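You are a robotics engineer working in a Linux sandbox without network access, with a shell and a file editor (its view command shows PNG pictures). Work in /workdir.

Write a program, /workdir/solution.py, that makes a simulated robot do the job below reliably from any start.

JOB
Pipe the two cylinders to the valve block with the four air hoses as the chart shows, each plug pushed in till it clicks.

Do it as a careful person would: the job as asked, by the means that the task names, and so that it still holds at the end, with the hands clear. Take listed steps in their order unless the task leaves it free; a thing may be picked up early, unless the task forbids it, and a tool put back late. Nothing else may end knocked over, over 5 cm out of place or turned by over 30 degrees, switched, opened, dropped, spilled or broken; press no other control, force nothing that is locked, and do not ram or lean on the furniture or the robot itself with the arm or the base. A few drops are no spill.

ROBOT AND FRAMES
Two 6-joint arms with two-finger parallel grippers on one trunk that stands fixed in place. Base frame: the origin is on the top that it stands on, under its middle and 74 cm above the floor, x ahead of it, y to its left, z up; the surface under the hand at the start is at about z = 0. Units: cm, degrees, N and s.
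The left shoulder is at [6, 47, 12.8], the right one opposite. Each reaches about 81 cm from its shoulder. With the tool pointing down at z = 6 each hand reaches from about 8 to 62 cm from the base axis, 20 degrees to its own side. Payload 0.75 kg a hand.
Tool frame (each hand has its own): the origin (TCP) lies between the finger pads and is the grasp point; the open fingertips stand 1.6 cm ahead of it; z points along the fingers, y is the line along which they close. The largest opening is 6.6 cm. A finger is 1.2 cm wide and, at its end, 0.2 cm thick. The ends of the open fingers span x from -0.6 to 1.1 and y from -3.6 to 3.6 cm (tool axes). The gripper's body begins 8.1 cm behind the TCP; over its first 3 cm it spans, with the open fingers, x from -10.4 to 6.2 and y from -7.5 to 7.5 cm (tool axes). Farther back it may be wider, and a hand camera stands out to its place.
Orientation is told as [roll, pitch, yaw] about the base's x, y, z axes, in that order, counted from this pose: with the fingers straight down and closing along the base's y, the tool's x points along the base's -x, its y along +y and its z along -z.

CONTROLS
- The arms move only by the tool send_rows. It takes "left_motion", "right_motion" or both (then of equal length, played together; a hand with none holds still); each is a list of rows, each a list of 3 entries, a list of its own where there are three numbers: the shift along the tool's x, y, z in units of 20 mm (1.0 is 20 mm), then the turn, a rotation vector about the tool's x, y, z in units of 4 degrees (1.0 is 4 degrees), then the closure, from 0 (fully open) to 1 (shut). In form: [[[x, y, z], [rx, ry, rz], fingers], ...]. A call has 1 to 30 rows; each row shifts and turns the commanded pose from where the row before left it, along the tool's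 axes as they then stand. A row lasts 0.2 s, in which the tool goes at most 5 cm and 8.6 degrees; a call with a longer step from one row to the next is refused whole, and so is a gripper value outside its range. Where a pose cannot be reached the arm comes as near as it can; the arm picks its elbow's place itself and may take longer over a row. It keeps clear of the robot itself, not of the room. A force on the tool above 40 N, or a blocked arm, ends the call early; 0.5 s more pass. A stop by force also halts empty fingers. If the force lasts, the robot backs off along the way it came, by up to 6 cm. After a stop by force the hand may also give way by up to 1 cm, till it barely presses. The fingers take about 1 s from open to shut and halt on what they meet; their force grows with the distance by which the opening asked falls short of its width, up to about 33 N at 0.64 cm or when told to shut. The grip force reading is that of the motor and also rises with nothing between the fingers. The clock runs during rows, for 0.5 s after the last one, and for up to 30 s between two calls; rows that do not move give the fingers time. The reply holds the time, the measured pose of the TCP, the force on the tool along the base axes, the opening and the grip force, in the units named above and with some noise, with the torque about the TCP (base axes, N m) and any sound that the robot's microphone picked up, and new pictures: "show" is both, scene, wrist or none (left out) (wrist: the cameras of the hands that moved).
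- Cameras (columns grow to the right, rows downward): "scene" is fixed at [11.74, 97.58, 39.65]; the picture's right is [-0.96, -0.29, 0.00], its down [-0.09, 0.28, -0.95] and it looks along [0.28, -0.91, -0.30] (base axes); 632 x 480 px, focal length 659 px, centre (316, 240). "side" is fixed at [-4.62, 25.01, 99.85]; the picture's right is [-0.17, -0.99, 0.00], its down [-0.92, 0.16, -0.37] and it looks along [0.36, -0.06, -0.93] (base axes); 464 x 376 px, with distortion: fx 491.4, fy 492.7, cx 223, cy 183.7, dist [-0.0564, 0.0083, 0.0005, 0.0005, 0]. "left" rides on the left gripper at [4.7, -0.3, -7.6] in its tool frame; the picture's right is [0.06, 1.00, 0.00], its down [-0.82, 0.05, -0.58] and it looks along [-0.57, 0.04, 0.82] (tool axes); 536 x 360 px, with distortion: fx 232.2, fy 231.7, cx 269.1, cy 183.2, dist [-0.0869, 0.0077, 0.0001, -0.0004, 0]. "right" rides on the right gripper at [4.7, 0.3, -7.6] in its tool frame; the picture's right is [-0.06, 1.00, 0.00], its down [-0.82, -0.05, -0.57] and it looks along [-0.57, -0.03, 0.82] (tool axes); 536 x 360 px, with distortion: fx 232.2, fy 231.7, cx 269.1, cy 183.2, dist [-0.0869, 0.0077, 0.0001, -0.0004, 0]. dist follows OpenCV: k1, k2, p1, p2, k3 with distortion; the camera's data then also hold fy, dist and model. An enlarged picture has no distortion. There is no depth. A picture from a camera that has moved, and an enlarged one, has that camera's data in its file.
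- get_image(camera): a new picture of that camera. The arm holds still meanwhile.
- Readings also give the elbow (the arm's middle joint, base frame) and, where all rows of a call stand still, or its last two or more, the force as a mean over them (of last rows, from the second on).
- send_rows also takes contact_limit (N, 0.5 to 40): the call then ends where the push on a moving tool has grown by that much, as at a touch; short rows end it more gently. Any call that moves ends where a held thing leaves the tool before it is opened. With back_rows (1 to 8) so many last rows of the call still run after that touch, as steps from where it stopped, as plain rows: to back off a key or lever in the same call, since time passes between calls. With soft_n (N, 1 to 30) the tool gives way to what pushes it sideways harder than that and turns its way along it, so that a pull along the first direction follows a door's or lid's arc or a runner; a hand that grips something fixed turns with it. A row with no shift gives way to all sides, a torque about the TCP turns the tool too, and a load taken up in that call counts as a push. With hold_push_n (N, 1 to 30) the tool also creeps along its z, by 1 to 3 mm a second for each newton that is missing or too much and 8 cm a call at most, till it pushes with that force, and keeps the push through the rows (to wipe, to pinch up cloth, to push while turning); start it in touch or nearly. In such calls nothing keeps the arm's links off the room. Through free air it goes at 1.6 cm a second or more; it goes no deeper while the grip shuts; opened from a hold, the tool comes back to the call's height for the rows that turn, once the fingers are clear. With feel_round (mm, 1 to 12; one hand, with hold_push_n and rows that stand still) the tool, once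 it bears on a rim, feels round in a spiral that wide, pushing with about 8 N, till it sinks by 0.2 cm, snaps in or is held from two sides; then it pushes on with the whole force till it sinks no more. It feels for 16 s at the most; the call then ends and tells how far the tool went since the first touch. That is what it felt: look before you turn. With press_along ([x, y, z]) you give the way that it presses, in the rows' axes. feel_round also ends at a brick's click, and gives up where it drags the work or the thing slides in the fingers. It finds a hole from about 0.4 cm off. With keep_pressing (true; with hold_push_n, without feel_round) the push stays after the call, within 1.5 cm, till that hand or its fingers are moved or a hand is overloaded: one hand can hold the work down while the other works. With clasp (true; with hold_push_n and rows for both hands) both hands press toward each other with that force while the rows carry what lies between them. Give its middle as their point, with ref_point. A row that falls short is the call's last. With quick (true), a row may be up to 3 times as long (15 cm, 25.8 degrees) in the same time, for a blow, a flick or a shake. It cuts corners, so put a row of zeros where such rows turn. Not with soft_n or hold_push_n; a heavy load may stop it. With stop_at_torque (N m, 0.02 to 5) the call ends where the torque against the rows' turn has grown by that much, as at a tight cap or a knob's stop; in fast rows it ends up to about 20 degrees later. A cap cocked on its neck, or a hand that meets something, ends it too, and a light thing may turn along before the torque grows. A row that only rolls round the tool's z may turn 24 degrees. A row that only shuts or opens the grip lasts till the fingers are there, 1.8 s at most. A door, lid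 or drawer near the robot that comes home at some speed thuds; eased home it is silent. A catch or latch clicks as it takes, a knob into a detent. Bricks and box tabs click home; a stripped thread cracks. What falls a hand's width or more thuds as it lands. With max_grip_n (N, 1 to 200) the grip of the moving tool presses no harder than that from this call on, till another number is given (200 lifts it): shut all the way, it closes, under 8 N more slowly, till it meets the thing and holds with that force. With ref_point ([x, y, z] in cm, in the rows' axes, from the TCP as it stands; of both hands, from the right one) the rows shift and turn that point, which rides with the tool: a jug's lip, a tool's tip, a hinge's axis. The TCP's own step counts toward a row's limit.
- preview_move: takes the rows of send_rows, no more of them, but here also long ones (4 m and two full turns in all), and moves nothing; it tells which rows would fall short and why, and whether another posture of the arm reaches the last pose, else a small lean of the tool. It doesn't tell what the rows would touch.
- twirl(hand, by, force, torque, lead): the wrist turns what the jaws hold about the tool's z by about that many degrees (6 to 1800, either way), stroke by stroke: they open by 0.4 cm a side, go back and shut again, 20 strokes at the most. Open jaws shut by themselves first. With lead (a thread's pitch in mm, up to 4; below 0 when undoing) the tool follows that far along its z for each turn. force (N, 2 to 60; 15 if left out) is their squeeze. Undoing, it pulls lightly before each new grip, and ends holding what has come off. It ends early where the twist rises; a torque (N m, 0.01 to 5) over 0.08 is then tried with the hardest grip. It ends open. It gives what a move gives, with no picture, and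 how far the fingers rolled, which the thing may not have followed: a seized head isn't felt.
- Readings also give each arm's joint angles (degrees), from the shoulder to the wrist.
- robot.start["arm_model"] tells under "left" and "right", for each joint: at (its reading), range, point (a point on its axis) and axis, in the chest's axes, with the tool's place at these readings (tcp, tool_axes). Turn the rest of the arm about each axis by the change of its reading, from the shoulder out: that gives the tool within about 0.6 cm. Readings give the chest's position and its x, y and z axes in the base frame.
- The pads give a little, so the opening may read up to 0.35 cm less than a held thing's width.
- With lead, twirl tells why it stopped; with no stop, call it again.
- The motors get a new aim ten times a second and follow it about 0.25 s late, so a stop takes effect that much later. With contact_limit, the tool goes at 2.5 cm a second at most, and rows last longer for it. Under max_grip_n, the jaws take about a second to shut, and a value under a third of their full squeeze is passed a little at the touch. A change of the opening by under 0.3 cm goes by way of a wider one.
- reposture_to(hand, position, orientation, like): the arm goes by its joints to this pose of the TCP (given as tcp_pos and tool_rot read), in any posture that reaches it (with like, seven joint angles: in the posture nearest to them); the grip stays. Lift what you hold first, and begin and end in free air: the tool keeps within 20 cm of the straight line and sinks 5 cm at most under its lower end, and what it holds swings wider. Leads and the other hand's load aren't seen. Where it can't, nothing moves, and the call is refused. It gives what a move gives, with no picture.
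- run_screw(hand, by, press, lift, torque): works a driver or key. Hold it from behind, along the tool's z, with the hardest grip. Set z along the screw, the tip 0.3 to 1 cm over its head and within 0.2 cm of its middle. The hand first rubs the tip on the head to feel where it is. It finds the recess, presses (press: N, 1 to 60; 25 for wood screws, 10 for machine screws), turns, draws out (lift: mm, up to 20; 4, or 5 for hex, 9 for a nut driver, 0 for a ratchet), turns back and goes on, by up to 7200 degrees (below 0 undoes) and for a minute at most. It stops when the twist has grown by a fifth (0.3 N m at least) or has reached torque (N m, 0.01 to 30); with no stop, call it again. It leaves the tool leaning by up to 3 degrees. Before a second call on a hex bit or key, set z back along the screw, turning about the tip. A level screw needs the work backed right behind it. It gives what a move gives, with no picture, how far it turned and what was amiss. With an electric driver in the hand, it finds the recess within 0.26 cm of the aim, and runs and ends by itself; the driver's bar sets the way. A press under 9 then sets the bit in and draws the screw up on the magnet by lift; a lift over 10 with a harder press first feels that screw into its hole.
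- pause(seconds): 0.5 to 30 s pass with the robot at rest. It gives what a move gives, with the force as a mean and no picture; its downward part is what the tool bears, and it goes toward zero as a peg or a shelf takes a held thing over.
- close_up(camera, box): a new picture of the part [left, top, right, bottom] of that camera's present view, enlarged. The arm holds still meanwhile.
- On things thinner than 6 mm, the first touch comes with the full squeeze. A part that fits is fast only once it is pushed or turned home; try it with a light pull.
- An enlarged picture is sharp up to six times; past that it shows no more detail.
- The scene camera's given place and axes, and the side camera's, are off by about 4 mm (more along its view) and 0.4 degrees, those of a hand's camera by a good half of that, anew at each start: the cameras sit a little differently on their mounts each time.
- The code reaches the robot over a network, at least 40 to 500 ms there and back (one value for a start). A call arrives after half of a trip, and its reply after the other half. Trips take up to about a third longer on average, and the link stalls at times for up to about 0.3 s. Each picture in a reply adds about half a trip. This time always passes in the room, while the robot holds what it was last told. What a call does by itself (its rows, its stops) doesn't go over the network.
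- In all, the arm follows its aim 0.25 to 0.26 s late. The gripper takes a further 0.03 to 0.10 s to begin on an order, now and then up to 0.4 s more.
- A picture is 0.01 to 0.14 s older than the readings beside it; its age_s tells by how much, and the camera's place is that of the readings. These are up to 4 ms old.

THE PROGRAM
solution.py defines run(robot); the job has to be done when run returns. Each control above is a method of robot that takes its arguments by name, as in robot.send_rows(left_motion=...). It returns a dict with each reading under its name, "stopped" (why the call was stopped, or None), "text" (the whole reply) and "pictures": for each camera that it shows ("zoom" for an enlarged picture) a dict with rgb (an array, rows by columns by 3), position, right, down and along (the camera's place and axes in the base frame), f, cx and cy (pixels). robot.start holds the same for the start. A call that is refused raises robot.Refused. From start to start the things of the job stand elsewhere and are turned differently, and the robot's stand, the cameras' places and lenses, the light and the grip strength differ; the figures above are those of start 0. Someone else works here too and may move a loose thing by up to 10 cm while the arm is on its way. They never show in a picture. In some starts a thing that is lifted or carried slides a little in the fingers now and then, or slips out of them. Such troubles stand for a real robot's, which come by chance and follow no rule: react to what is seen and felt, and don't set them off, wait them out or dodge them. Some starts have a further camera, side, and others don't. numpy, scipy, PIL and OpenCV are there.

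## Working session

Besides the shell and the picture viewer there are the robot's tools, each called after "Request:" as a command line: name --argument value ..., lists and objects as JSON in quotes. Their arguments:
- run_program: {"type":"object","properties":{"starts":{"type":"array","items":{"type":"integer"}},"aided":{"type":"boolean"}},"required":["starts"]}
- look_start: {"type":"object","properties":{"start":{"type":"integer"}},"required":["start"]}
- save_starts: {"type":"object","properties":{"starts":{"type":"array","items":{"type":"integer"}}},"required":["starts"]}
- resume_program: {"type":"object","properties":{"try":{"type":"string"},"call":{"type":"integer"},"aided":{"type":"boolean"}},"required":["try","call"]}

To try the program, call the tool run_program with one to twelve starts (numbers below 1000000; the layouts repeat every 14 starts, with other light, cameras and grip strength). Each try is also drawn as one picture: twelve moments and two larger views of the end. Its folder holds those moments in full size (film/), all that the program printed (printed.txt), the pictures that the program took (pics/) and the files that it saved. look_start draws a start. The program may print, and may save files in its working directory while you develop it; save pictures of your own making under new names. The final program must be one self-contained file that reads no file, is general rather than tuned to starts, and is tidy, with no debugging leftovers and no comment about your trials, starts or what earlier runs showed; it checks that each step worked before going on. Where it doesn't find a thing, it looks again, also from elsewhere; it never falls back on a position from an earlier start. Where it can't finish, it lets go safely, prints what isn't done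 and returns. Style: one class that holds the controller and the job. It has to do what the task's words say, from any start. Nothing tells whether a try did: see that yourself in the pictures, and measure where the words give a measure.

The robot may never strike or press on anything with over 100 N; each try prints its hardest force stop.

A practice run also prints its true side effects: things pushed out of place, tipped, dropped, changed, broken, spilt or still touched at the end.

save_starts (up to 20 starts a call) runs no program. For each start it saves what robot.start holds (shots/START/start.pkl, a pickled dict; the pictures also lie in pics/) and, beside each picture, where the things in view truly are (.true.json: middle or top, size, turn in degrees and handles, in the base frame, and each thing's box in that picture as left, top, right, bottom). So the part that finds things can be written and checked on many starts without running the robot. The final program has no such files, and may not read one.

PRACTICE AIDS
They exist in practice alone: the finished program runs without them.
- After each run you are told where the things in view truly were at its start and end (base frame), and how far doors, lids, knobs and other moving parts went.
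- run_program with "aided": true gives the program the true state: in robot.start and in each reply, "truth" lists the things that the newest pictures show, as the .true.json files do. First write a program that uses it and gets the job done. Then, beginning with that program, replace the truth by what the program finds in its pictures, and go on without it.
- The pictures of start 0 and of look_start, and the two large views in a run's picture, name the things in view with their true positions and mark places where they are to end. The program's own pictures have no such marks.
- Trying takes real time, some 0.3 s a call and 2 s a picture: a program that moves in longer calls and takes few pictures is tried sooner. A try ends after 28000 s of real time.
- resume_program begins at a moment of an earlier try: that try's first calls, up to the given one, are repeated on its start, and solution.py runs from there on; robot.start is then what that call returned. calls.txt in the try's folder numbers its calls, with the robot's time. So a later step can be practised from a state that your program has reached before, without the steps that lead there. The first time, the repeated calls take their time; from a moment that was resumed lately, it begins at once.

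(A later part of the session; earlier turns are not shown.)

View /workdir/v/a.png

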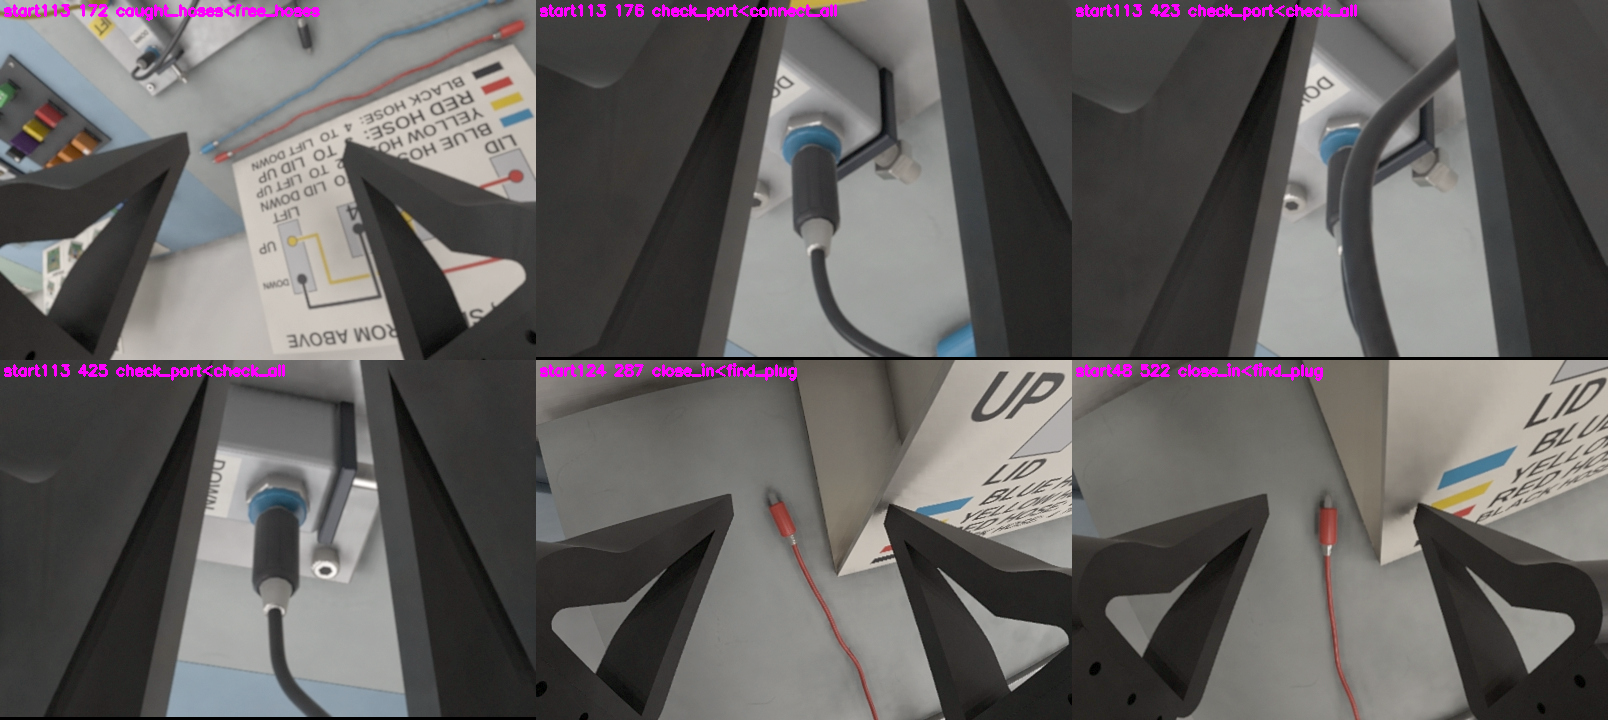

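```bash
cd /workdir; cat dev/multi.py dev/off2.py; awk 'NR>=1' runs/055_start113/trace.txt | sed -n 1,400p | grep -n "" | sed -n 60,175p | cut -c1-220
```

```text
import sys
from off2 import *
ims=[];cache={}
for a in sys.argv[2:]:
    run,cs=a.split(':');L=cache.setdefault(run,None) or logof(run);cache[run]=L
    for c in cs.split(','):
        o=L[int(c)-1];im=list(o['pictures'].values())[0]['rgb'].copy()
        im=np.clip((im/255.)**.7*255,0,255).astype(np.uint8)
        cv2.putText(im,f"{run[4:]} {c} {o['tag']}",(3,15),0,.5,(255,0,255),2);ims.append(im)
mont(ims,int(sys.argv[1]),'/workdir/v/a.png')
from devlog import *
import glob
from lib import mont,load
def logof(run):
    L=pickle.load(open(sorted(glob.glob(f'/workdir/runs/{run}*'))[0]+'/log.pkl','rb'))
    for o in L:
        for p in o['pictures'].values(): p['rgb']=cv2.imdecode(p['rgb'],1)
    return L
def restore(run,cls=Job):
    L=logof(run);n=int(sorted(glob.glob(f'/workdir/runs/{run}*'))[0].split('start')[1]);a=cls(SimpleNamespace(start=load(n%14),Refused=ValueError));a.note=lambda *w,**k:None
    a.gains=grey_gains([o for o in L if o.get('pictures')][1]['pictures']['left']['rgb'])
    a.adopt([x for x in L if x.get('side','left')=='left'][-1]['cal'])
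    return a,L
def at(a,L,i):
    a.now=[x for x in L[:i] if 'left_gripper_width' in x][-1];a.seated=L[i-1]['seated'];a.adopt(L[i-1]['cal'])
    return a.view_of(list(L[i-1]['pictures'].values())[0])
60:40 insert<connect 75.8 [  3.49 -14.74  15.96] F [0.5, -1.3, 1.0] w 1.2   
61:41 PIC check_hold<insert ('black', array([  4.4, -15.2,  15.2]), 1)  
62:    > held [-0.    0.03 -0.01] 58.4 0.4 [ 0.49  0.59 -0.01  0.99] 
63:    > entry LIFT DOWN (0.63663675520151, -30)
64:42 insert<connect 78.5 [  4.84 -16.17   9.77] F [-0.4, -1.1, 1.2] w 1.2   
65:43 PIC sight_port<insert ('black', array([  5.7, -16.7,   9. ]), 1)  
66:    > held [-0.03  0.03  0.04] 57.3 0.5 [0.48 0.37 0.05 0.99] 
67:    > port [-0.02  0.07 -0.09] 0.76 tip [ 0.21 -0.3   2.28] tilt [  0.85  -0.72 -56.99]
68:44 creep<insert 80.7 [  4.67 -16.03   8.21] F [0.0, 0.7, 1.2] w 1.2   
69:45 PIC sight_port<insert ('black', array([  5.5, -16.6,   7.4]), 1)  
70:    > held [-0.03  0.03  0.02] 57.3 0.4 [0.49 0.62 0.04 0.99] {'blue'}
71:    > port [ 0.02  0.06 -0.11] 0.96 tip [-0.01 -0.07  0.74] tilt [  0.79   0.69 -56.99]
72:46 creep<insert 82.7 [  4.55 -16.06   7.83] F [0.5, 0.9, 1.4] w 1.2   
73:47 creep<insert 84.1 [  4.55 -16.05   7.78] F [-0.7, 1.7, 0.1] w 1.2   
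74:48 creep<insert 85.2 [  4.66 -15.99   7.73] F [-1.0, 0.9, -0.3] w 1.2   
75:    > aim [-0.02  0.01  0.26]
76:49 enter<insert 86.3 [  4.75 -16.05   7.32] F [-0.9, 2.1, 4.2] w 1.2   
77:    > sunk [ 0.08 -0.04 -0.15]
78:50 enter<insert 87.4 [  4.72 -16.05   7.23] F [0.0, 4.4, 5.5] w 1.2   
79:    > sunk [ 0.06 -0.02 -0.24]
80:51 enter<insert 88.5 [  4.74 -16.07   7.12] F [-2.3, 4.9, 7.2] w 1.2   
81:    > sunk [ 0.08 -0.02 -0.35]
82:52 lead<bear 89.7 [  4.73 -16.09   6.93] F [-0.6, 1.7, 12.7] w 1.2   
83:    > push 8 [ 0.09 -0.03 -0.54] [ 0.07  0.33  0.09 -0.67  0.14  0.32] False
84:53 lead<bear 90.8 [  4.74 -16.05   6.56] F [0.8, -3.9, 15.3] w 1.2   ['heard: snap']
85:    > push 12 [ 0.09  0.01 -0.91] [ 0.09  0.81  0.1  -0.85  0.21  1.06] False
86:54 lead<bear 91.9 [  4.74 -16.03   6.55] F [2.2, -1.0, 22.3] w 1.2   
87:    > push 15 [ 0.11  0.03 -0.92] [ 0.11  0.83  0.17 -1.05  0.29  1.18] True
88:55 lead<bear 93.0 [  4.75 -16.03   6.54] F [2.0, -1.1, 26.4] w 1.2   
89:    > push 18 [ 0.12  0.03 -0.93] [ 0.1   0.85  0.16 -1.06  0.3   1.13] True
90:    > RESULT LIFT DOWN True [ 0.12  0.03 -0.93] [-0.1   3.02  1.5   3.14 -0.86 -1.11]
91:56 lead<relax 94.1 [  4.72 -16.04   6.55] F [-1.9, 4.9, 1.4] w 1.2   
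92:57 release<insert 95.9 [  4.72 -16.04   6.55] F [0.2, 0.7, 0.4] w 2.36   
93:58 release<insert 97.4 [  1.72 -14.43   8.29] F [0.9, -4.3, -2.7] w 2.36   
94:59 release<insert 99.1 [  1.54 -14.28  17.24] F [0.2, -1.2, -3.0] w 2.36   
95:    > entry 4 (0.6184680305393497, -25)
96:60 sighted_plugs<find_plug 103.0 [13.13 19.15 28.52] F [-3.4, 0.8, -3.5] w 6.6   
97:61 PIC sighted_plugs<find_plug ('blue', array([18.6, 19.8,  0.7]), 90)  
98:    > plug 0.91 [20.94 10.87  0.65] 88 0 (0.0, True)
99:62 close_in<find_plug 108.1 [20.8  10.1   8.89] F [-3.4, 3.7, -0.1] w 6.6   
100:63 PIC close_in<find_plug ('black', array([20.9, 10.9,  0.7]), 90)  
101:    > near 0.97 [40.09 26.76  0.65] [0.17 0.98 0.  ]
102:64 PIC measure_lying<close_in ('black', array([20.9, 10.9,  0.7]), 90)  
103:    > lying [39.93 26.75  0.66] [ 0.11  0.99 -0.  ] 0.57 clutter [0. 0. 0.]
104:    > grasp 0.0 0 60 1
105:65 take<connect 111.8 [20.87 10.24  3.96] F [0.7, -0.7, 0.9] w 2.02   
106:66 PIC measure_lying<take ('black', array([20.9, 10.9,  0.7]), 90)  
107:    > lying [39.95 26.75  0.66] [ 0.11  0.99 -0.  ] 0.57 clutter [0. 0. 0.]
108:67 creep<set_down 113.7 [20.94 10.24  2.99] F [-2.8, 2.8, 0.4] w 2.02   
109:68 set_down<take 114.8 [20.99 10.11  2.35] F [-2.1, 2.9, 0.7] w 2.02   
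110:69 set_down<take 116.1 [21.   10.12  1.77] F [-3.5, 4.0, 0.4] w 2.02   
111:70 set_down<take 117.2 [20.91 10.23  1.65] F [2.0, -2.7, 3.8] w 2.03   
112:    > down [ 0.    0.02 -0.03]
113:71 take<connect 118.5 [20.9  10.21  1.64] F [1.8, -0.8, 3.4] w 1.18   
114:72 take<connect 120.0 [20.82 10.27  8.27] F [0.8, -0.7, -2.8] w 1.18   
115:73 PIC check_hold<take ('black', array([20.8, 11. ,  7.3]), 90)  
116:    > held [-0.02  0.04 -0.05] 57.5 -0.0 [ 0.49  0.61 -0.03  0.99] 
117:    > entry 4 (0.6946541514557869, -25)
118:    > entry 4 (0.6946541514557869, -25)
119:74 insert<connect 127.4 [-2.39 -3.96 16.83] F [-0.6, -0.1, 2.4] w 1.17   
120:75 PIC check_hold<insert ('black', array([-1.5, -4.3, 16.1]), 2)  
121:    > held [ 0.    0.03 -0.09] 59.5 0.9 [ 0.35  0.62 -0.08  0.99] 
122:    > entry 4 (0.7622611993275143, -25)
123:76 insert<connect 130.1 [-1.02 -5.02  9.33] F [-0.7, -0.6, 0.9] w 1.17   
124:77 PIC sight_port<insert ('black', array([-0.1, -5.5,  8.6]), 1)  
125:    > held [-0.01  0.03 -0.05] 60.5 0.9 [ 0.48  0.31 -0.04  0.98] 
126:    > port [ 0.03  0.09 -0.07] 0.95 tip [-0.19 -0.12  1.88] tilt [ -0.92   0.47 -56.99]
127:78 creep<insert 132.2 [-0.93 -5.13  7.95] F [-0.6, 3.3, 1.5] w 1.17   
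128:79 PIC sight_port<insert ('black', array([-0.1, -5.6,  7.3]), 1)  
129:    > held [-0.01  0.02 -0.06] 59.2 0.8 [ 0.79  0.57 -0.04  0.98] {'red', 'blue'}
130:    > port [ 0.04  0.08 -0.06] 0.93 tip [-0.05 -0.16  0.49] tilt [  0.54   1.31 -56.98]
131:80 creep<insert 134.2 [-0.81 -5.1   7.74] F [-0.2, 0.0, 1.4] w 1.17   
132:81 creep<insert 135.4 [-0.88 -4.99  7.73] F [0.3, -3.0, -1.0] w 1.17   
133:82 creep<insert 136.5 [-0.93 -4.95  7.68] F [-0.8, 1.2, -3.2] w 1.17   
134:83 creep<insert 137.6 [-0.92 -4.98  7.72] F [-1.0, -0.3, -2.3] w 1.17   
135:84 creep<insert 138.7 [-0.9  -5.15  7.87] F [-0.5, 0.8, -2.6] w 1.17   
136:85 creep<insert 139.9 [-0.88 -5.19  7.91] F [-0.2, -3.0, -1.2] w 1.17   
137:    > aim [ 0.   -0.21  0.45]
138:86 enter<insert 141.0 [-0.81 -5.05  7.21] F [-1.7, 0.7, 5.5] w 1.17   
139:    > sunk [ 0.08  0.   -0.26]
140:87 enter<insert 142.1 [-0.82 -5.07  7.02] F [-0.8, 3.2, 9.1] w 1.17   
141:    > sunk [ 0.09 -0.01 -0.44]
142:88 lead<bear 143.2 [-0.82 -5.06  6.78] F [-1.4, -0.1, 10.0] w 1.17   
143:    > push 8 [ 0.09  0.01 -0.68] [ 0.07  0.52 -0.1   0.    0.19  0.38] False
144:89 lead<bear 144.3 [-0.83 -5.04  6.52] F [-1.1, -0.7, 15.6] w 1.17   ['heard: snap']
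145:    > push 12 [ 0.09  0.03 -0.94] [ 0.08  0.9   0.19 -0.72  0.04  0.98] False
146:    > RESULT 4 True [ 0.09  0.03 -0.94] [-0.08  1.33  0.62  2.05 -0.59 -0.96]
147:90 lead<relax 145.4 [-0.85 -5.04  6.52] F [-0.9, 1.0, -0.1] w 1.17   
148:91 release<insert 146.8 [-0.83 -5.19  6.61] F [-1.0, -1.4, 0.9] w 2.35   
149:92 release<insert 148.3 [-3.79 -3.75  8.43] F [-0.7, -3.0, -2.5] w 2.35   
150:93 release<insert 149.8 [-3.87 -3.39 17.19] F [1.0, -0.7, -1.6] w 2.35   
151:94 stray_hoses<gather 153.5 [13.32 18.88 28.77] F [-2.9, 1.0, -2.5] w 6.6   
152:95 PIC stray_hoses<gather ('blue', array([18.6, 19.8,  0.7]), 90)  
153:    > entry 2 (0.6184680305393477, -25)
154:96 sighted_plugs<find_plug 155.8 [12.82 18.92 29.04] F [3.9, -1.5, 2.2] w 6.6   
155:97 PIC sighted_plugs<find_plug ('blue', array([18.6, 19.8,  0.7]), 90)  
156:    > plug 1.1 [13.05 11.44  0.65] 96 0 (0.0, True)
157:98 close_in<find_plug 160.5 [13.19 10.71  8.61] F [-2.0, 3.8, -0.1] w 6.6   
158:99 PIC close_in<find_plug ('yellow', array([13. , 11.7,  0.6]), 90)  
159:    > near 1.13 [31.92 27.52  0.65] [-0.1   0.99  0.  ]
160:100 PIC measure_lying<close_in ('yellow', array([13. , 11.7,  0.6]), 90)  
161:    > lying [32.1  27.35  0.7 ] [-0.04  1.   -0.  ] 1.0 clutter [0. 0. 0.]
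162:    > grasp 0.0 0 60 1
163:101 take<connect 163.9 [13.24 11.02  4.11] F [0.7, -0.4, 2.4] w 2.03   
164:102 PIC measure_lying<take ('yellow', array([13. , 11.7,  0.6]), 90)  
165:    > lying [32.1  27.38  0.75] [-0.04  1.    0.  ] 1.0 clutter [0. 0. 0.]
166:103 creep<set_down 165.8 [13.24 10.89  3.09] F [-3.2, 2.9, 1.9] w 2.03   
167:104 set_down<take 166.9 [13.18 10.94  2.32] F [-2.3, 2.6, 1.2] w 2.03   
168:105 set_down<take 168.1 [13.15 10.95  1.77] F [-2.3, 2.9, 0.8] w 2.03   
169:106 set_down<take 169.2 [13.2  10.9   1.74] F [-1.8, 2.7, 0.4] w 2.03   
170:    > down [ 0.02 -0.06 -0.02]
171:107 take<connect 170.7 [13.28 10.85  1.7 ] F [-3.3, 3.4, 0.3] w 1.2   
172:108 take<connect 172.2 [13.37 10.84  8.08] F [0.4, -1.2, -4.1] w 1.2   
173:109 PIC check_hold<take ('yellow', array([13.3, 11.7,  7. ]), 90)  
174:    > held [0.03 0.04 0.09] 58.5 0.3 [0.61 0.59 0.07 0.95] 
175:110 swing_tail<connect 180.1 [13.17 27.1  38.2 ] F [-1.7, -0.3, -3.8] w 1.2   
```

```bash
cd /workdir; awk '/^140 /{p=1} /^182 /{p=0} p' runs/055_start113/trace.txt | cut -c1-230; echo; awk '/^421 /{p=1} /^432 /{p=0} p' runs/055_start113/trace.txt | cut -c1-230
```

```text
140 creep<set_down 227.8 [25.78 23.88  3.31] F [-2.8, 1.3, 0.6] w 2.05   
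141 set_down<take 228.9 [25.71 23.88  2.6 ] F [-3.2, 2.1, 1.6] w 2.05   
142 set_down<take 230.0 [25.68 23.83  1.96] F [-5.5, 2.5, 2.2] w 2.01   
143 set_down<take 231.2 [25.76 23.84  1.94] F [0.9, -0.4, -1.4] w 2.01   
    > down [ 0.02 -0.05 -0.2 ]
144 take<connect 232.5 [25.87 23.82  1.96] F [3.4, 0.1, 0.6] w 1.15   
145 take<connect 234.0 [25.83 23.92  8.71] F [1.0, -0.1, -2.6] w 1.15   
146 PIC check_hold<take ('yellow', array([26.3, 24.6,  7.7]), 79)  
    > held [-0.09  0.05  0.14] 43.9 1.5 [0.65 0.55 0.16 0.95] 
    > entry LIFT UP (2.532207506978866, -120)
    > entry LIFT UP (2.532207506978866, -120)
147 insert<connect 240.1 [  0.62 -13.64  16.68] F [1.1, 0.2, 1.9] w 1.15   
148 PIC check_hold<insert ('yellow', array([  0.1, -14.3,  15.6]), 2)  
    > held [-0.02  0.04  0.  ] 41.5 1.1 [0.53 0.46 0.01 0.95] 
    > entry LIFT UP (0.40226834896665675, -120)
149 insert<connect 242.7 [ -0.51 -15.95   9.54] F [0.7, -0.6, 1.2] w 1.15   
150 PIC sight_port<insert ('yellow', array([ -1. , -16.7,   8.5]), 2)  
    > held [-0.03  0.04  0.02] 42.0 0.9 [0.6  0.41 0.03 0.93] 
    > port [ 0.04  0.01 -0.13] 1.0 tip [-0.13 -0.14  1.84] tilt [  0.14   0.4  -57.  ]
151 creep<insert 244.8 [ -0.42 -15.98   8.37] F [-1.9, 3.4, 0.3] w 1.15   
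152 PIC sight_port<insert ('yellow', array([ -0.9, -16.7,   7.3]), 3)  
    > held [-0.11  0.05  0.26] 43.1 0.7 [0.59 0.39 0.28 0.97] 
    > port [ 0.02 -0.02 -0.13] 1.0 tip [-0.13 -0.21  0.53] tilt [ -0.1    2.67 -56.94]
153 creep<insert 246.8 [ -0.24 -15.96   8.2 ] F [-0.4, -1.0, 0.6] w 1.15   
154 creep<insert 247.9 [ -0.32 -15.73   7.95] F [2.5, -3.9, -0.7] w 1.15   
155 creep<insert 249.1 [ -0.23 -15.75   8.09] F [-0.2, -0.5, -2.8] w 1.15   
156 creep<insert 250.2 [ -0.16 -15.92   8.24] F [0.6, -0.6, -1.8] w 1.15   
157 creep<insert 251.3 [ -0.21 -15.9    8.18] F [2.9, -4.9, 0.1] w 1.15   
158 creep<insert 252.5 [ -0.28 -15.75   8.06] F [1.8, -2.1, -3.0] w 1.15   
    > aim [-0.01  0.05  0.21]
159 enter<insert 253.6 [ -0.38 -15.75   7.72] F [-0.5, 2.3, 1.7] w 1.15   
    > sunk [-0.11  0.06 -0.13]
160 enter<insert 254.9 [ -0.37 -15.83   7.67] F [0.2, 1.6, 3.7] w 1.15   
    > sunk [-0.12 -0.03 -0.17]
161 enter<insert 256.0 [ -0.36 -15.84   7.64] F [0.2, 1.3, 5.7] w 1.15   
    > sunk [-0.11 -0.04 -0.2 ]
162 enter<insert 263.4 [ -0.26 -15.88   7.24] F [-1.6, 1.1, -1.2] w 1.13  stopped in row 5 (left hand): it sank and bears again, or is held from two sides; the comm ['the left tool went since the first touch: [0.13, -0.06, -0.41]'
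    > FELT [-0.02 -0.14 -0.59]
163 lead<bear 264.5 [ -0.23 -15.88   7.01] F [1.3, -2.1, 10.6] w 1.13   
    > push 8 [ 0.01 -0.13 -0.82] [-0.05  0.34 -0.1  -0.    0.06 -0.46] False
164 lead<bear 265.7 [ -0.21 -15.87   6.84] F [-0.3, -1.3, 17.2] w 1.13   ['heard: snap']
    > push 12 [ 0.02 -0.12 -0.99] [-0.08  0.55 -0.04  0.23 -0.04 -0.52] False
    > RESULT LIFT UP True [ 0.02 -0.12 -0.99] [ 0.08  1.95  1.13 -1.55 -0.02  0.51]
165 lead<relax 266.8 [ -0.23 -15.88   6.84] F [-0.8, 2.5, 0.7] w 1.13   
166 release<insert 268.1 [ -0.23 -15.89   6.84] F [-0.2, 0.3, 0.1] w 2.44   
167 release<insert 269.6 [  1.29 -13.86   9.46] F [3.0, -4.0, -1.6] w 2.44   
168 release<insert 271.3 [  1.32 -13.75  18.27] F [0.5, -1.2, -3.1] w 2.44   
169 stray_hoses<gather 273.5 [ 1.91 -8.46 17.47] F [-2.7, -0.1, -5.3] w 6.59  stopped in row 6 (left hand): the force on the tool passed its limit at 40 N (the readings 
    > TROUBLE stopped in row 6 (left hand): the force on the tool passed its limit at 40 N (the readings are from after the stop); the commanded pose is now the measured one
At 274 s: stopped in row 6 (left hand): the force on the tool passed its limit at 40 N (the readings are from after the stop); the commanded pose is now the measured one
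170 lead<relax 274.7 [ 1.93 -8.49 17.49] F [-2.2, -1.2, -6.2] w 6.59   
171 caught_hoses<free_hoses 278.4 [10.5  -4.8  24.11] F [-1.8, 3.3, -2.2] w 6.59   ['heard: pop']
172 PIC caught_hoses<free_hoses ('black', array([  5.6, -16.4,   6.2]), 4)  
173 caught_hoses<free_hoses 282.0 [15.1  23.88 27.05] F [2.6, 0.4, -1.7] w 6.59   
174 PIC caught_hoses<free_hoses ('blue', array([19. , 19.7,  0.7]), 90)  
    > traced [25.2  0.  -0.4] 28.9
175 check_port<connect_all 288.2 [-6.97 -3.74 20.27] F [-0.6, 2.8, -0.7] w 0.94   
176 PIC check_port<connect_all ('yellow', array([0. , 1.7, 5.9]), 2)  
    > check LIFT DOWN [0.96 1.   1.   1.   1.   1.   1.  ] 46
177 check_port<connect_all 290.9 [-12.17   6.94  20.85] F [-0.4, -2.6, 1.5] w 0.94   
178 PIC check_port<connect_all ('yellow', array([0. , 1.7, 5.9]), 2)  
    > check 4 [0.42 0.97 1.   1.   0.   0.   0.  ] 45
179 check_port<connect_all 293.8 [-3.18 11.9  21.21] F [1.5, -4.6, 0.8] w 0.94   
180 PIC check_port<connect_all ('yellow', array([0. , 1.7, 5.9]), 2)  
    > check 4 [0. 0. 0. 0. 0. 0. 0.] 45
181 check_port<connect_all 297.5 [-16.53   0.51  20.68] F [0.7, 3.4, -2.2] w 0.94   

421 release<insert 674.5 [-4.96 -1.61 16.73] F [0.2, 0.5, -2.4] w 2.37   
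    > leg 2.0 [81. -2. 96. -3. 82. 38.]
422 check_port<check_all 680.5 [-6.66 -4.01 20.95] F [-0.5, -0.3, 1.3] w 0.91   
423 PIC check_port<check_all ('black', array([ 0. , -5.5,  5.9]), 3)  
    > check LIFT DOWN [0.45 0.73 0.7  0.68 0.67 0.78 0.8 ] 44
424 check_port<check_all 683.4 [ 2.55  0.67 20.94] F [2.3, -4.0, 1.4] w 0.91   
425 PIC check_port<check_all ('yellow', array([0. , 1.7, 5.9]), 2)  
    > check LIFT DOWN [0.94 1.   1.   1.   1.   1.   1.  ] 44
426 check_port<check_all 685.6 [-3.84  0.78 21.08] F [1.3, -3.4, 1.0] w 0.91   
427 PIC check_port<check_all ('yellow', array([0. , 1.7, 5.9]), 2)  
    > check LIFT UP [1. 1. 1. 1. 1. 1. 1.] 45
428 check_port<check_all 688.5 [-12.51   6.88  21.05] F [0.3, -3.3, 1.0] w 0.91   
429 PIC check_port<check_all ('blue', array([0. , 5.3, 5.9]), 3)  
    > check 4 [1. 1. 1. 1. 1. 1. 1.] 45
430 check_port<check_all 690.6 [-12.32  10.68  21.04] F [0.1, -3.0, 1.3] w 0.91   
431 PIC check_port<check_all ('red', array([-0.8, 16.4,  5.9]), 4)  
    > check 3 [1. 1. 1. 1. 1. 1. 1.] 45
```

```bash
cd /workdir; awk '/^283 /{p=1} /^305 /{p=0} p' runs/055_start124/trace.txt | cut -c1-230; echo; awk '/^517 /{p=1} /^545 /{p=0} p' runs/055_start48/trace.txt | cut -c1-230
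```

```text
283 let_go<connect 344.6 [31.91 23.81 17.41] F [0.0, -1.0, -2.4] w 2.46   
    > entry 3 (0.8696956101711218, -5)
284 sighted_plugs<find_plug 351.1 [12.9  18.96 29.13] F [1.2, 0.2, -2.7] w 6.6   
285 PIC sighted_plugs<find_plug ('blue', array([ 5.7, 16.5,  5.9]), 4)  
    > plug 1.13 [33.23 24.32  0.65] 8 1 (3.0, True)
286 close_in<find_plug 358.3 [32.23 24.1  10.06] F [-26.9, 4.6, 21.4] w 6.6   
287 PIC close_in<find_plug ('red', array([33.2, 24.4,  0.7]), 90)  
    > near 1.22 [50.93 39.76  0.65] [0.99 0.14 0.  ]
288 PIC measure_lying<close_in ('red', array([33.2, 24.4,  0.7]), 90)  
    > lying [50.85 39.73  0.47] [ 0.98  0.19 -0.  ] 1.0 clutter [0. 0. 0.]
    > grasp 4.0 -32 60 1
289 take<connect 359.6 [32.16 23.31 10.29] F [0.3, 0.0, 1.4] w 5.51  stopped in row 1 (left hand): the force on the tool passed its limit at 53 N (the readings 
    > TROUBLE stopped in row 1 (left hand): the force on the tool passed its limit at 53 N (the readings are from after the stop); the commanded pose is now the measured one
At 360 s: stopped in row 1 (left hand): the force on the tool passed its limit at 53 N (the readings are from after the stop); the commanded pose is now the measured one
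290 lead<relax 360.8 [31.95 22.52 10.42] F [-9.0, -1.0, 7.5] w 3.43   
291 let_go<connect 361.7 [31.8  22.39 10.47] F [-11.0, -2.7, 9.3] w 2.55   
292 let_go<connect 362.7 [32.1  23.75 15.9 ] F [-0.3, -0.5, -2.6] w 2.45   
    > entry 3 (0.8696956101711218, -5)
293 sighted_plugs<find_plug 369.4 [12.88 19.02 29.18] F [0.7, 0.1, -2.5] w 6.57   
294 PIC sighted_plugs<find_plug ('blue', array([ 5.7, 16.5,  5.9]), 4)  
    > plug 1.15 [33.19 24.28  0.65] 8 2 False
    > plug 0.64 [10.93 21.73  0.65] 168 0 False
295 sighted_plugs<find_plug 371.3 [13.91 31.02 27.06] F [3.7, -0.2, 3.1] w 6.57   
296 PIC sighted_plugs<find_plug ('blue', array([ 5.7, 16.5,  5.9]), 4)  
    > plug 1.17 [33.24 24.27  0.65] 8 2 False
297 sighted_plugs<find_plug 374.1 [14.27  3.76 26.45] F [-3.6, 3.9, -3.1] w 6.57   
298 PIC sighted_plugs<find_plug ('blue', array([0. , 5.3, 5.9]), 3)  
    > plug 0.66 [23.02 21.84  0.65] 8 0 False
299 sighted_plugs<find_plug 376.2 [ 1.79 15.94 30.18] F [1.1, -2.2, 1.4] w 6.57   
300 PIC sighted_plugs<find_plug ('red', array([-0.8, 16.4,  5.9]), 4)  
    > plug 0.75 [33.42 24.35  0.65] 8 2 False
301 sighted_plugs<find_plug 378.7 [ 3.92 -4.06 27.43] F [-1.6, 4.1, -2.9] w 6.57   
302 PIC sighted_plugs<find_plug ('black', array([ 0. , -5.5,  5.9]), 3)  
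    > plug 0.77 [  2.48 -38.6    0.65] 0 0 False
303 sighted_plugs<find_plug 382.2 [19.58 27.97 25.51] F [-3.4, 0.4, -1.9] w 6.57   
304 PIC sighted_plugs<find_plug ('blue', array([ 5.7, 16.5,  5.9]), 4)  
    > plug 1.11 [33.28 24.23  0.65] 8 2 False

517 release<insert 932.5 [-5.58 13.95  6.92] F [1.6, 2.0, 1.3] w 2.36   
518 release<insert 934.1 [-5.72 13.88 15.62] F [-0.3, 0.3, -1.2] w 2.36   
    > entry 3 (0.7908889957162061, -5)
519 sighted_plugs<find_plug 938.9 [13.15 19.56 28.43] F [-3.7, 0.9, -1.2] w 6.6   
520 PIC sighted_plugs<find_plug ('blue', array([ 5.7, 16.4,  5.9]), 5)  
    > plug 1.13 [30.02 23.4   0.65] -24 0 (0.5, True)
521 close_in<find_plug 945.8 [29.27 23.07  8.73] F [-0.7, 0.6, 2.2] w 6.6   
522 PIC close_in<find_plug ('red', array([29.7, 23.6,  0.7]), 90)  
    > near 1.24 [49.42 37.99  0.65] [ 0.91 -0.41  0.  ]
523 PIC measure_lying<close_in ('red', array([29.7, 23.6,  0.7]), 90)  
    > lying [49.37 38.03  0.99] [ 0.92 -0.39  0.  ] 1.0 clutter [0. 0. 0.]
    > grasp 0.0 0 60 1
524 take<connect 949.4 [29.31 23.19  7.08] F [-2.6, 0.5, -0.4] w 2.46  stopped in row 5 (left hand): the force on the tool passed its limit at 46 N (the readings 
    > TROUBLE stopped in row 5 (left hand): the force on the tool passed its limit at 46 N (the readings are from after the stop); the commanded pose is now the measured one
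At 949 s: stopped in row 5 (left hand): the force on the tool passed its limit at 46 N (the readings are from after the stop); the commanded pose is now the measured one
525 lead<relax 951.3 [29.41 23.2   7.19] F [-2.2, 0.4, -1.2] w 3.43   
526 let_go<connect 953.0 [29.42 23.16  7.21] F [-0.5, 0.8, 0.0] w 2.43   
527 let_go<connect 954.4 [29.44 23.4  13.08] F [0.5, 0.6, -4.4] w 2.43   
    > entry 3 (0.7908889957162061, -5)
528 sighted_plugs<find_plug 961.3 [13.18 18.82 29.  ] F [-3.5, 1.6, -2.6] w 6.6   
529 PIC sighted_plugs<find_plug ('blue', array([ 5.7, 16.4,  5.9]), 5)  
    > plug 1.12 [30.04 23.62  0.65] -24 1 (0.0, True)
530 close_in<find_plug 968.2 [29.24 23.74  8.83] F [0.4, -0.3, 1.8] w 6.6   
531 PIC close_in<find_plug ('red', array([29.7, 23.6,  0.7]), 90) [([54.2, 15.5, 13.3], -93.0)] 
    > near 1.23 [49.34 37.96  0.65] [ 0.91 -0.41  0.  ]
532 PIC measure_lying<close_in ('red', array([29.7, 23.6,  0.7]), 90) [([54.2, 15.5, 13.3], -93.0)] 
    > lying [49.37 38.03  1.  ] [ 0.92 -0.39  0.  ] 1.0 clutter [0. 0. 0.]
    > grasp 0.0 0 60 1
533 take<connect 971.8 [29.1  23.9   4.29] F [-1.8, 1.2, 4.6] w 1.98   
534 PIC measure_lying<take ('red', array([29.7, 23.6,  0.7]), 90)  
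    > lying [49.32 38.07  1.01] [ 0.92 -0.39  0.  ] 1.0 clutter [0. 0. 0.]
535 creep<set_down 973.7 [29.08 23.96  3.44] F [-6.2, 3.1, 3.8] w 1.94   
536 creep<set_down 974.9 [29.2  23.97  3.35] F [-6.5, 3.2, 2.3] w 1.95   
537 set_down<take 976.2 [29.18 23.78  2.68] F [-5.0, 2.2, 2.0] w 1.95   
538 set_down<take 977.4 [29.07 23.81  1.98] F [-3.0, 0.5, 1.3] w 1.98   
539 set_down<take 978.6 [29.08 23.82  1.97] F [-3.5, 1.3, 1.5] w 1.98   
    > down [ 0.   -0.01 -0.1 ]
540 take<connect 980.2 [29.07 23.81  1.94] F [-3.1, 0.0, 1.1] w 1.17   
541 take<connect 981.8 [28.97 23.58  8.45] F [1.4, -0.3, -2.4] w 1.17   
542 PIC check_hold<take ('red', array([29.6, 23.3,  7.2]), 89)  
    > held [ 0.03  0.04 -0.12] 63.3 0.5 [ 0.62  0.58 -0.12  0.99] 
    > entry 3 (0.9744073106717217, -5)
    > entry 3 (0.9744073106717217, -5)
543 insert<connect 990.0 [ 0.15 -0.55 20.19] F [0.6, 3.9, -0.9] w 1.17   
544 insert<connect 991.6 [-2.57 -1.26 16.48] F [-0.3, -0.2, 1.2] w 1.17   
```

View /workdir/runs/055_start48/film/10_949s.png

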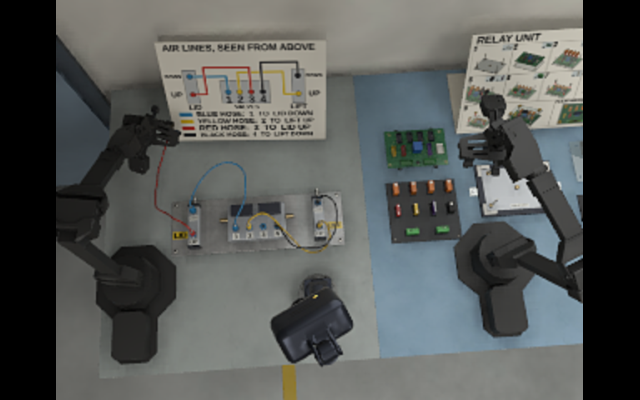

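```bash
cd /workdir; grep -h "pop" runs/055_start113/trace.txt | cut -c1-420; ls runs | awk -F_ '{print $1}' | sort | uniq -c | tail -20; for r in runs/0[345]*; do n=$(grep -c "heard: pop" $r/trace.txt 2>/dev/null); [ "${n:-0}" -gt 0 ] && echo $r $n $(ls $r/log.pkl 2>/dev/null); done; cat dev/devlog.py | head -120
```

```text
171 caught_hoses<free_hoses 278.4 [10.5  -4.8  24.11] F [-1.8, 3.3, -2.2] w 6.59   ['heard: pop']
      7 036
      7 037
      2 038
      9 039
      8 040
      7 041
      8 042
     12 043
      1 044
      5 045
     12 046
     12 047
     12 048
     12 049
     12 050
     12 051
     12 052
     12 053
     12 054
     12 055
runs/037_start15 2
runs/037_start20 2
runs/037_start21 2
runs/037_start22 2
runs/037_start23 1
runs/039_start21 1
runs/039_start25 1
runs/039_start27 2
runs/039_start28 24
runs/039_start33 2
runs/040_start28 2
runs/040_start29 3
runs/040_start30 1
runs/040_start33 1
runs/040_start34 2
runs/040_start36 1
runs/041_start47 1
runs/041_start48 1
runs/041_start50 1
runs/042_start54 1
runs/049_start66 5 runs/049_start66/log.pkl
runs/049_start69 1 runs/049_start69/log.pkl
runs/055_start113 1 runs/055_start113/log.pkl
runs/055_start124 1 runs/055_start124/log.pkl
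runs/055_start34 1 runs/055_start34/log.pkl
runs/055_start43 1 runs/055_start43/log.pkl
runs/055_start48 3 runs/055_start48/log.pkl
import sys,pickle,inspect,os
from p4_job import *
np.set_printoptions(precision=2,suppress=True,linewidth=170,legacy='1.25')
SKIP={'call','send','follow','line','shift','grip','nudge','travel','look','<lambda>','<genexpr>','<listcomp>'}
def overlay(v,fits,txt):
    im=np.clip((np.maximum(v.rgb,0)/255)**.7*255,0,255).astype(np.uint8).copy()
    for f in fits:
        for h in f.hulls: cv2.polylines(im,[(h*16).astype(np.int32)],True,(0,255,0),1,cv2.LINE_AA,4)
    cv2.putText(im,txt,(3,15),0,.5,(255,0,255),2);return im
def pack(o):
    o=dict(o);o['pictures']={k:dict(p,rgb=cv2.imencode('.jpg',p['rgb'],[cv2.IMWRITE_JPEG_QUALITY,98,cv2.IMWRITE_JPEG_SAMPLING_FACTOR,cv2.IMWRITE_JPEG_SAMPLING_FACTOR_444])[1]) for k,p in (o.get('pictures') or {}).items()};return o
class Logged:
    MAXT=10;MAXC=800
    log=[];fits=[]
    def note(s,*w,view=None,fits=()):
        print('    >',*w)
        if w[0]=='TROUBLE':
            s.ntr=getattr(s,'ntr',0)+1
            if s.ntr>=s.MAXT: raise KeyboardInterrupt
        if view is not None: s.fits.append((len(s.log),w[0],cv2.imencode('.jpg',overlay(view,fits,f'{len(s.log)} {w[0]}')[...,::-1])[1]))
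    def call(s,name,**k):
        st=[];f=sys._getframe(1)
        while f:
            if f.f_code.co_name not in SKIP and '/dev/' in f.f_code.co_filename: st.append(f.f_code.co_name)
            f=f.f_back
        if len(s.log)>s.MAXC: raise KeyboardInterrupt
        o=super().call(name,**k);o=dict(o);o['tag']='<'.join(st[:2]);o['call']=name;o['args']=k;o['cal']=s.calibration;o['seated']=dict(s.seated);o['chart']=s.chart;o['side']=s.side;s.log.append(o)
        ex=[l[:70] for l in o['text'].split('\n') if l.startswith(('heard','the left tool went'))]
        if 'left_tcp_pos' in o and name!='get_image':
            p,R=s.pose();print(len(s.log),o['tag'],o['time'],((p-s.origin)@s.plate_axes),'F',o[s.side+'_ft_force'],'w',o[s.side+'_gripper_width'],'R'*(s.side=='right'),(o['stopped'] or '')[:90],ex or '')
        else:
            T=o.get('truth') or [];P=s.where(HELD_CENTRE);tr=[t for t in T if t['name'].endswith('plug') and 'hose' in t['name']]
            ch=[(t['centre'],t['yaw']) for t in T if t['name']=='air line chart' and (abs(t['yaw']+90)>.5 or abs(t['centre'][1]-15)>.3)]
            row=min((18.3,23.3,28.3),key=lambda r:abs(r-s.origin[0]));P=(P-s.origin)@s.plate_axes
            tr=sorted(((t['name'].split()[0],(np.array(t['centre'])-[row,15,0]).round(1),t['tilt']) for t in tr),key=lambda t:np.linalg.norm(t[1]-P))[:1]
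            print(len(s.log),'PIC',o['tag'],*tr,ch or '',ex or '')
        return o
    def go(s):
        s.log.clear();s.fits.clear();out=sys.stdout;sys.stdout=open('trace.txt','w',buffering=1)
        try: s.run()
        except KeyboardInterrupt: print('ABORT')
        finally: sys.stdout=out;print(''.join([l[:150] for l in open('trace.txt') if any(w in l for w in('TROUBLE','DONE','ABORT','Not done'))][-6:]));pickle.dump([pack(o) for o in s.log],open('log.pkl','wb'));pickle.dump(s.fits,open('fits.pkl','wb'))
class X(Logged,Job): pass
```

```bash
cd /workdir/dev; sed -n 82,214p p2_see.py; df -h /workdir | tail -1; nproc
```

```text
    normals = sides[side, ::-1] * [1, -1] / lengths[side, None]
    return points[hull[side]] * (1 - share) + points[hull[side + 1]] * share, normals, pixels[hull]


def outside(pixels, hulls, margin=2.0):
    return np.array([all(cv2.pointPolygonTest(hull.astype(np.float32), tuple(map(float, pixel)), True) < -margin
                         for hull in hulls) for pixel in pixels], bool)


def find_edges(amount, likeness, pixels, normals, reach, sign):
    """How far along each normal the best edge lies, and its strength. The tinted side is inside for sign 1,
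    outside for sign -1; for sign 0 any edge counts."""
    steps = np.arange(-reach - 3, reach + 3.1, 0.5)
    across = pixels[:, None] + normals[:, None] * steps[:, None]
    aside = normals[:, None, ::-1] * [1, -1]
    levels, likes = (sum(sample(image, across + aside * k) for k in (-1, 0, 1)) / 3 for image in (amount, likeness))
    fall = levels[:, 3:-7] - levels[:, 7:-3]
    change = np.clip((likes[:, :-10] - likes[:, 10:]) * sign, 0, 1) if sign else np.ones_like(fall)
    fall = np.maximum(fall * sign, 0) if sign else abs(fall)
    rows = np.arange(len(pixels))
    peaks = (fall[:, 1:-1] >= fall[:, :-2]) & (fall[:, 1:-1] >= fall[:, 2:])
    best = 1 + (peaks * (np.sqrt(fall) * change)[:, 1:-1] / (1 + (steps[6:-6] / reach) ** 2)).argmax(1)
    before, at, after = (fall[rows, best + k] for k in (-1, 0, 1))
    fine = np.clip((after - before) / (2 * np.maximum(2 * at - before - after, 1e-3)), -1, 1)
    strength = np.minimum(at / 12, 1) * np.minimum(change[rows, best] * 2, 1) * peaks[rows, best - 1]
    return steps[5 + best] + fine / 2, strength


def fit_parts(view, colour, parts, centre, frame, spread, start=np.zeros(5), reaches=(8, 5, 3, 2), hidden=()):
    """Fits turned parts, given as (profile, sign of the edge, weight), to the picture's edges. The five
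    unknowns are shifts along the frame's axes and tilts about its last two; spread is how far each may be off."""
    amount, likeness = tint(view.rgb, colour)
    grey = view.rgb.mean(-1)

    def placed(x, points):
        return centre + (x[:3] + points @ turn([0, x[3], x[4]]).T) @ frame.T

    x = np.array(start, float)
    for reach in reaches:
        found, covers = [], list(hidden)
        for profile, sign, weight in parts:
            points, normals, hull = outline(view, lambda p: placed(x, p), profile)
            pixels = project(view, placed(x, points))
            offsets, strength = find_edges(amount if sign else grey, likeness, pixels, normals, reach, sign)
            shown = in_picture(view, pixels, 4) & outside(pixels, hidden if sign else covers)
            found.append((points, normals, pixels + normals * offsets[:, None], strength * shown * weight))
            covers.append(hull)
        points, normals, edges, weights = (np.concatenate(column) for column in zip(*found))

        def misses(x):
            return ((project(view, placed(x, points)) - edges) * normals).sum(1)

        for _ in range(4):
            miss = misses(x)
            trust = np.sqrt(weights / (1 + (miss / (0.25 * reach)) ** 2)) / 0.9
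            pull = 1 / spread / np.sqrt(1 + (x / spread / 2) ** 2)
            slopes = np.array([(misses(x + d) - miss) * 1e3 for d in np.eye(5) / 1e3]).T
            x = x - np.linalg.lstsq(np.vstack([slopes * trust[:, None], np.diag(pull)]),
                                    np.r_[miss * trust, x * pull], rcond=None)[0]
    agree = np.split(weights * (abs(misses(x)) < 1.2), [len(found[0][0])])
    return SimpleNamespace(centre=placed(x, np.zeros(3)), along=frame @ turn([0, x[3], x[4]])[:, 0],
                           support=agree[0].mean(), metal=agree[1].mean() / parts[1][2], hulls=covers[len(hidden):])


def edge_steps(view, image, profile, centre, frame, trials, margin):
    """For each trial pose, given as for fit_parts: by how much the image falls across the part's silhouette."""
    points, normals, _ = outline(view, lambda p: centre + p @ frame.T, profile, 6)
    turns = Rotation.from_rotvec(trials[:, 2:] * [0, 1, 1], degrees=True).as_matrix()
    pixels = project(view, centre + (trials[:, None, :3] + points @ turns.transpose(0, 2, 1)) @ frame.T)
    return sample(image, pixels - normals * margin) - sample(image, pixels + normals * margin)


def best_start(view, colour, profile, centre, frame, trials):
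    """The trial pose whose silhouette best encloses the colour."""
    likeness = cv2.GaussianBlur(tint(view.rgb, colour)[1], (0, 0), 1.5)
    return trials[edge_steps(view, likeness, profile, centre, frame, trials, 3).mean(1).argmax()]


def best_dark_start(view, centre, frame, trials):
    """The trial pose that best tells a black plug from its shadow: by sharp edges and the bright ferrule."""
    light = cv2.GaussianBlur(np.log(view.rgb.mean(-1) + 12), (0, 0), 1.0)
    scores = sum(np.clip(edge_steps(view, light * sign, profile, centre, frame, trials, 2.5), 0, 0.3).mean(1) * weight
                 for profile, sign, weight in ((BARREL, -1, 1), (FERRULE, 1, 0.7)))
    return trials[scores.argmax()]


def trial_poses(*spans):
    return np.array(np.meshgrid(*spans)).reshape(5, -1).T.astype(float)


def fit_held_plug(view, colour, centre, along):
    """The plug between the fingers. The view, the expected pose and the result are in the tool's frame.
    It is sought by its colour and, as the background may share that, also where it is expected, by any edges."""
    frame = frame_of(along, np.eye(3)[1])
    trials = trial_poses(np.arange(-1.6, 1.61, 0.08), (-0.2, -0.1, 0, 0.1, 0.2), np.arange(-0.9, 1, 0.3),
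                         (-20, 0, 20), 0)
    start = best_start(view, colour, BARREL, centre, frame, trials) * [1, 1, 1, 0.5, 1]
    tinted, edged = (fit_parts(view, colour, ((BARREL, sign, 1), (FERRULE, 0, 0.5), (PIN, 0, 0.5)), centre, frame,
                               np.array([1, 0.1, 0.5, 5, 2]), start * sign) for sign in (1, 0))
    return edged if edged.support + edged.metal > tinted.support + tinted.metal + 0.25 else tinted


def fit_port(view, top, doubt, hidden=()):
    """The middle of the port that is expected at top."""
    frame = frame_of(UP, np.cross(UP, top - view.place))
    span = np.linspace(-doubt, doubt, int(doubt * 20) + 1)
    start = best_start(view, 'blue', COLLAR, top, frame, trial_poses(span, span, 0, 0, 0))
    return fit_parts(view, 'blue', ((COLLAR, 1, 1), (MOUTH, -1, 1)), top, frame,
                     np.array([0.1, 0.25, 0.2, 0.3, 0.3]), start, hidden=hidden)


def fit_lying_plug(view, colour, centre, along, doubt, hidden=()):
    """The loose plug that is expected at centre, seen from above."""
    frame = frame_of(along, np.cross(UP, along))
    if colour == 'black':
        span = np.arange(-doubt - 0.5, doubt + 0.5, 0.06)
        start = best_dark_start(view, centre, frame, trial_poses(span, span, 0, 0, np.arange(-18, 19, 4.5)))
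    else:
        span = np.linspace(-doubt, doubt, 13)
        start = best_start(view, colour, BARREL, centre, frame, trial_poses(span, span, 0, 0, np.arange(-18, 19, 6)))
    return fit_parts(view, colour, ((BARREL, 1, 1), (FERRULE, 0, 0.5), (PIN, 0, 0.3)), centre, frame,
                     np.array([1, 1, 0.4, 2, 10]), start, (4, 3, 2) if colour == 'black' else (8, 5, 3, 2), hidden)


def colour_over_port(view, colour, top, heights):
    """How much of a colour shows at these heights over a port, on the near side of the barrel that belongs there."""
    frame = frame_of(UP, view.place - top)
    barrel = project(view, top + UP * 1.3 + turned(BARREL) @ -frame.T)
    port = fit_port(view, top, 0.3, [cv2.convexHull(barrel.astype(np.float32))])
    spots = np.array([[[height, 0.63, aside] for aside in np.linspace(-0.12, 0.12, 5)] for height in heights])
    return sample(tint(view.rgb, colour)[1], project(view, port.centre + spots @ frame.T)).mean(1)


/dev/vda        252G  6.4G   75G   8% /
2
```

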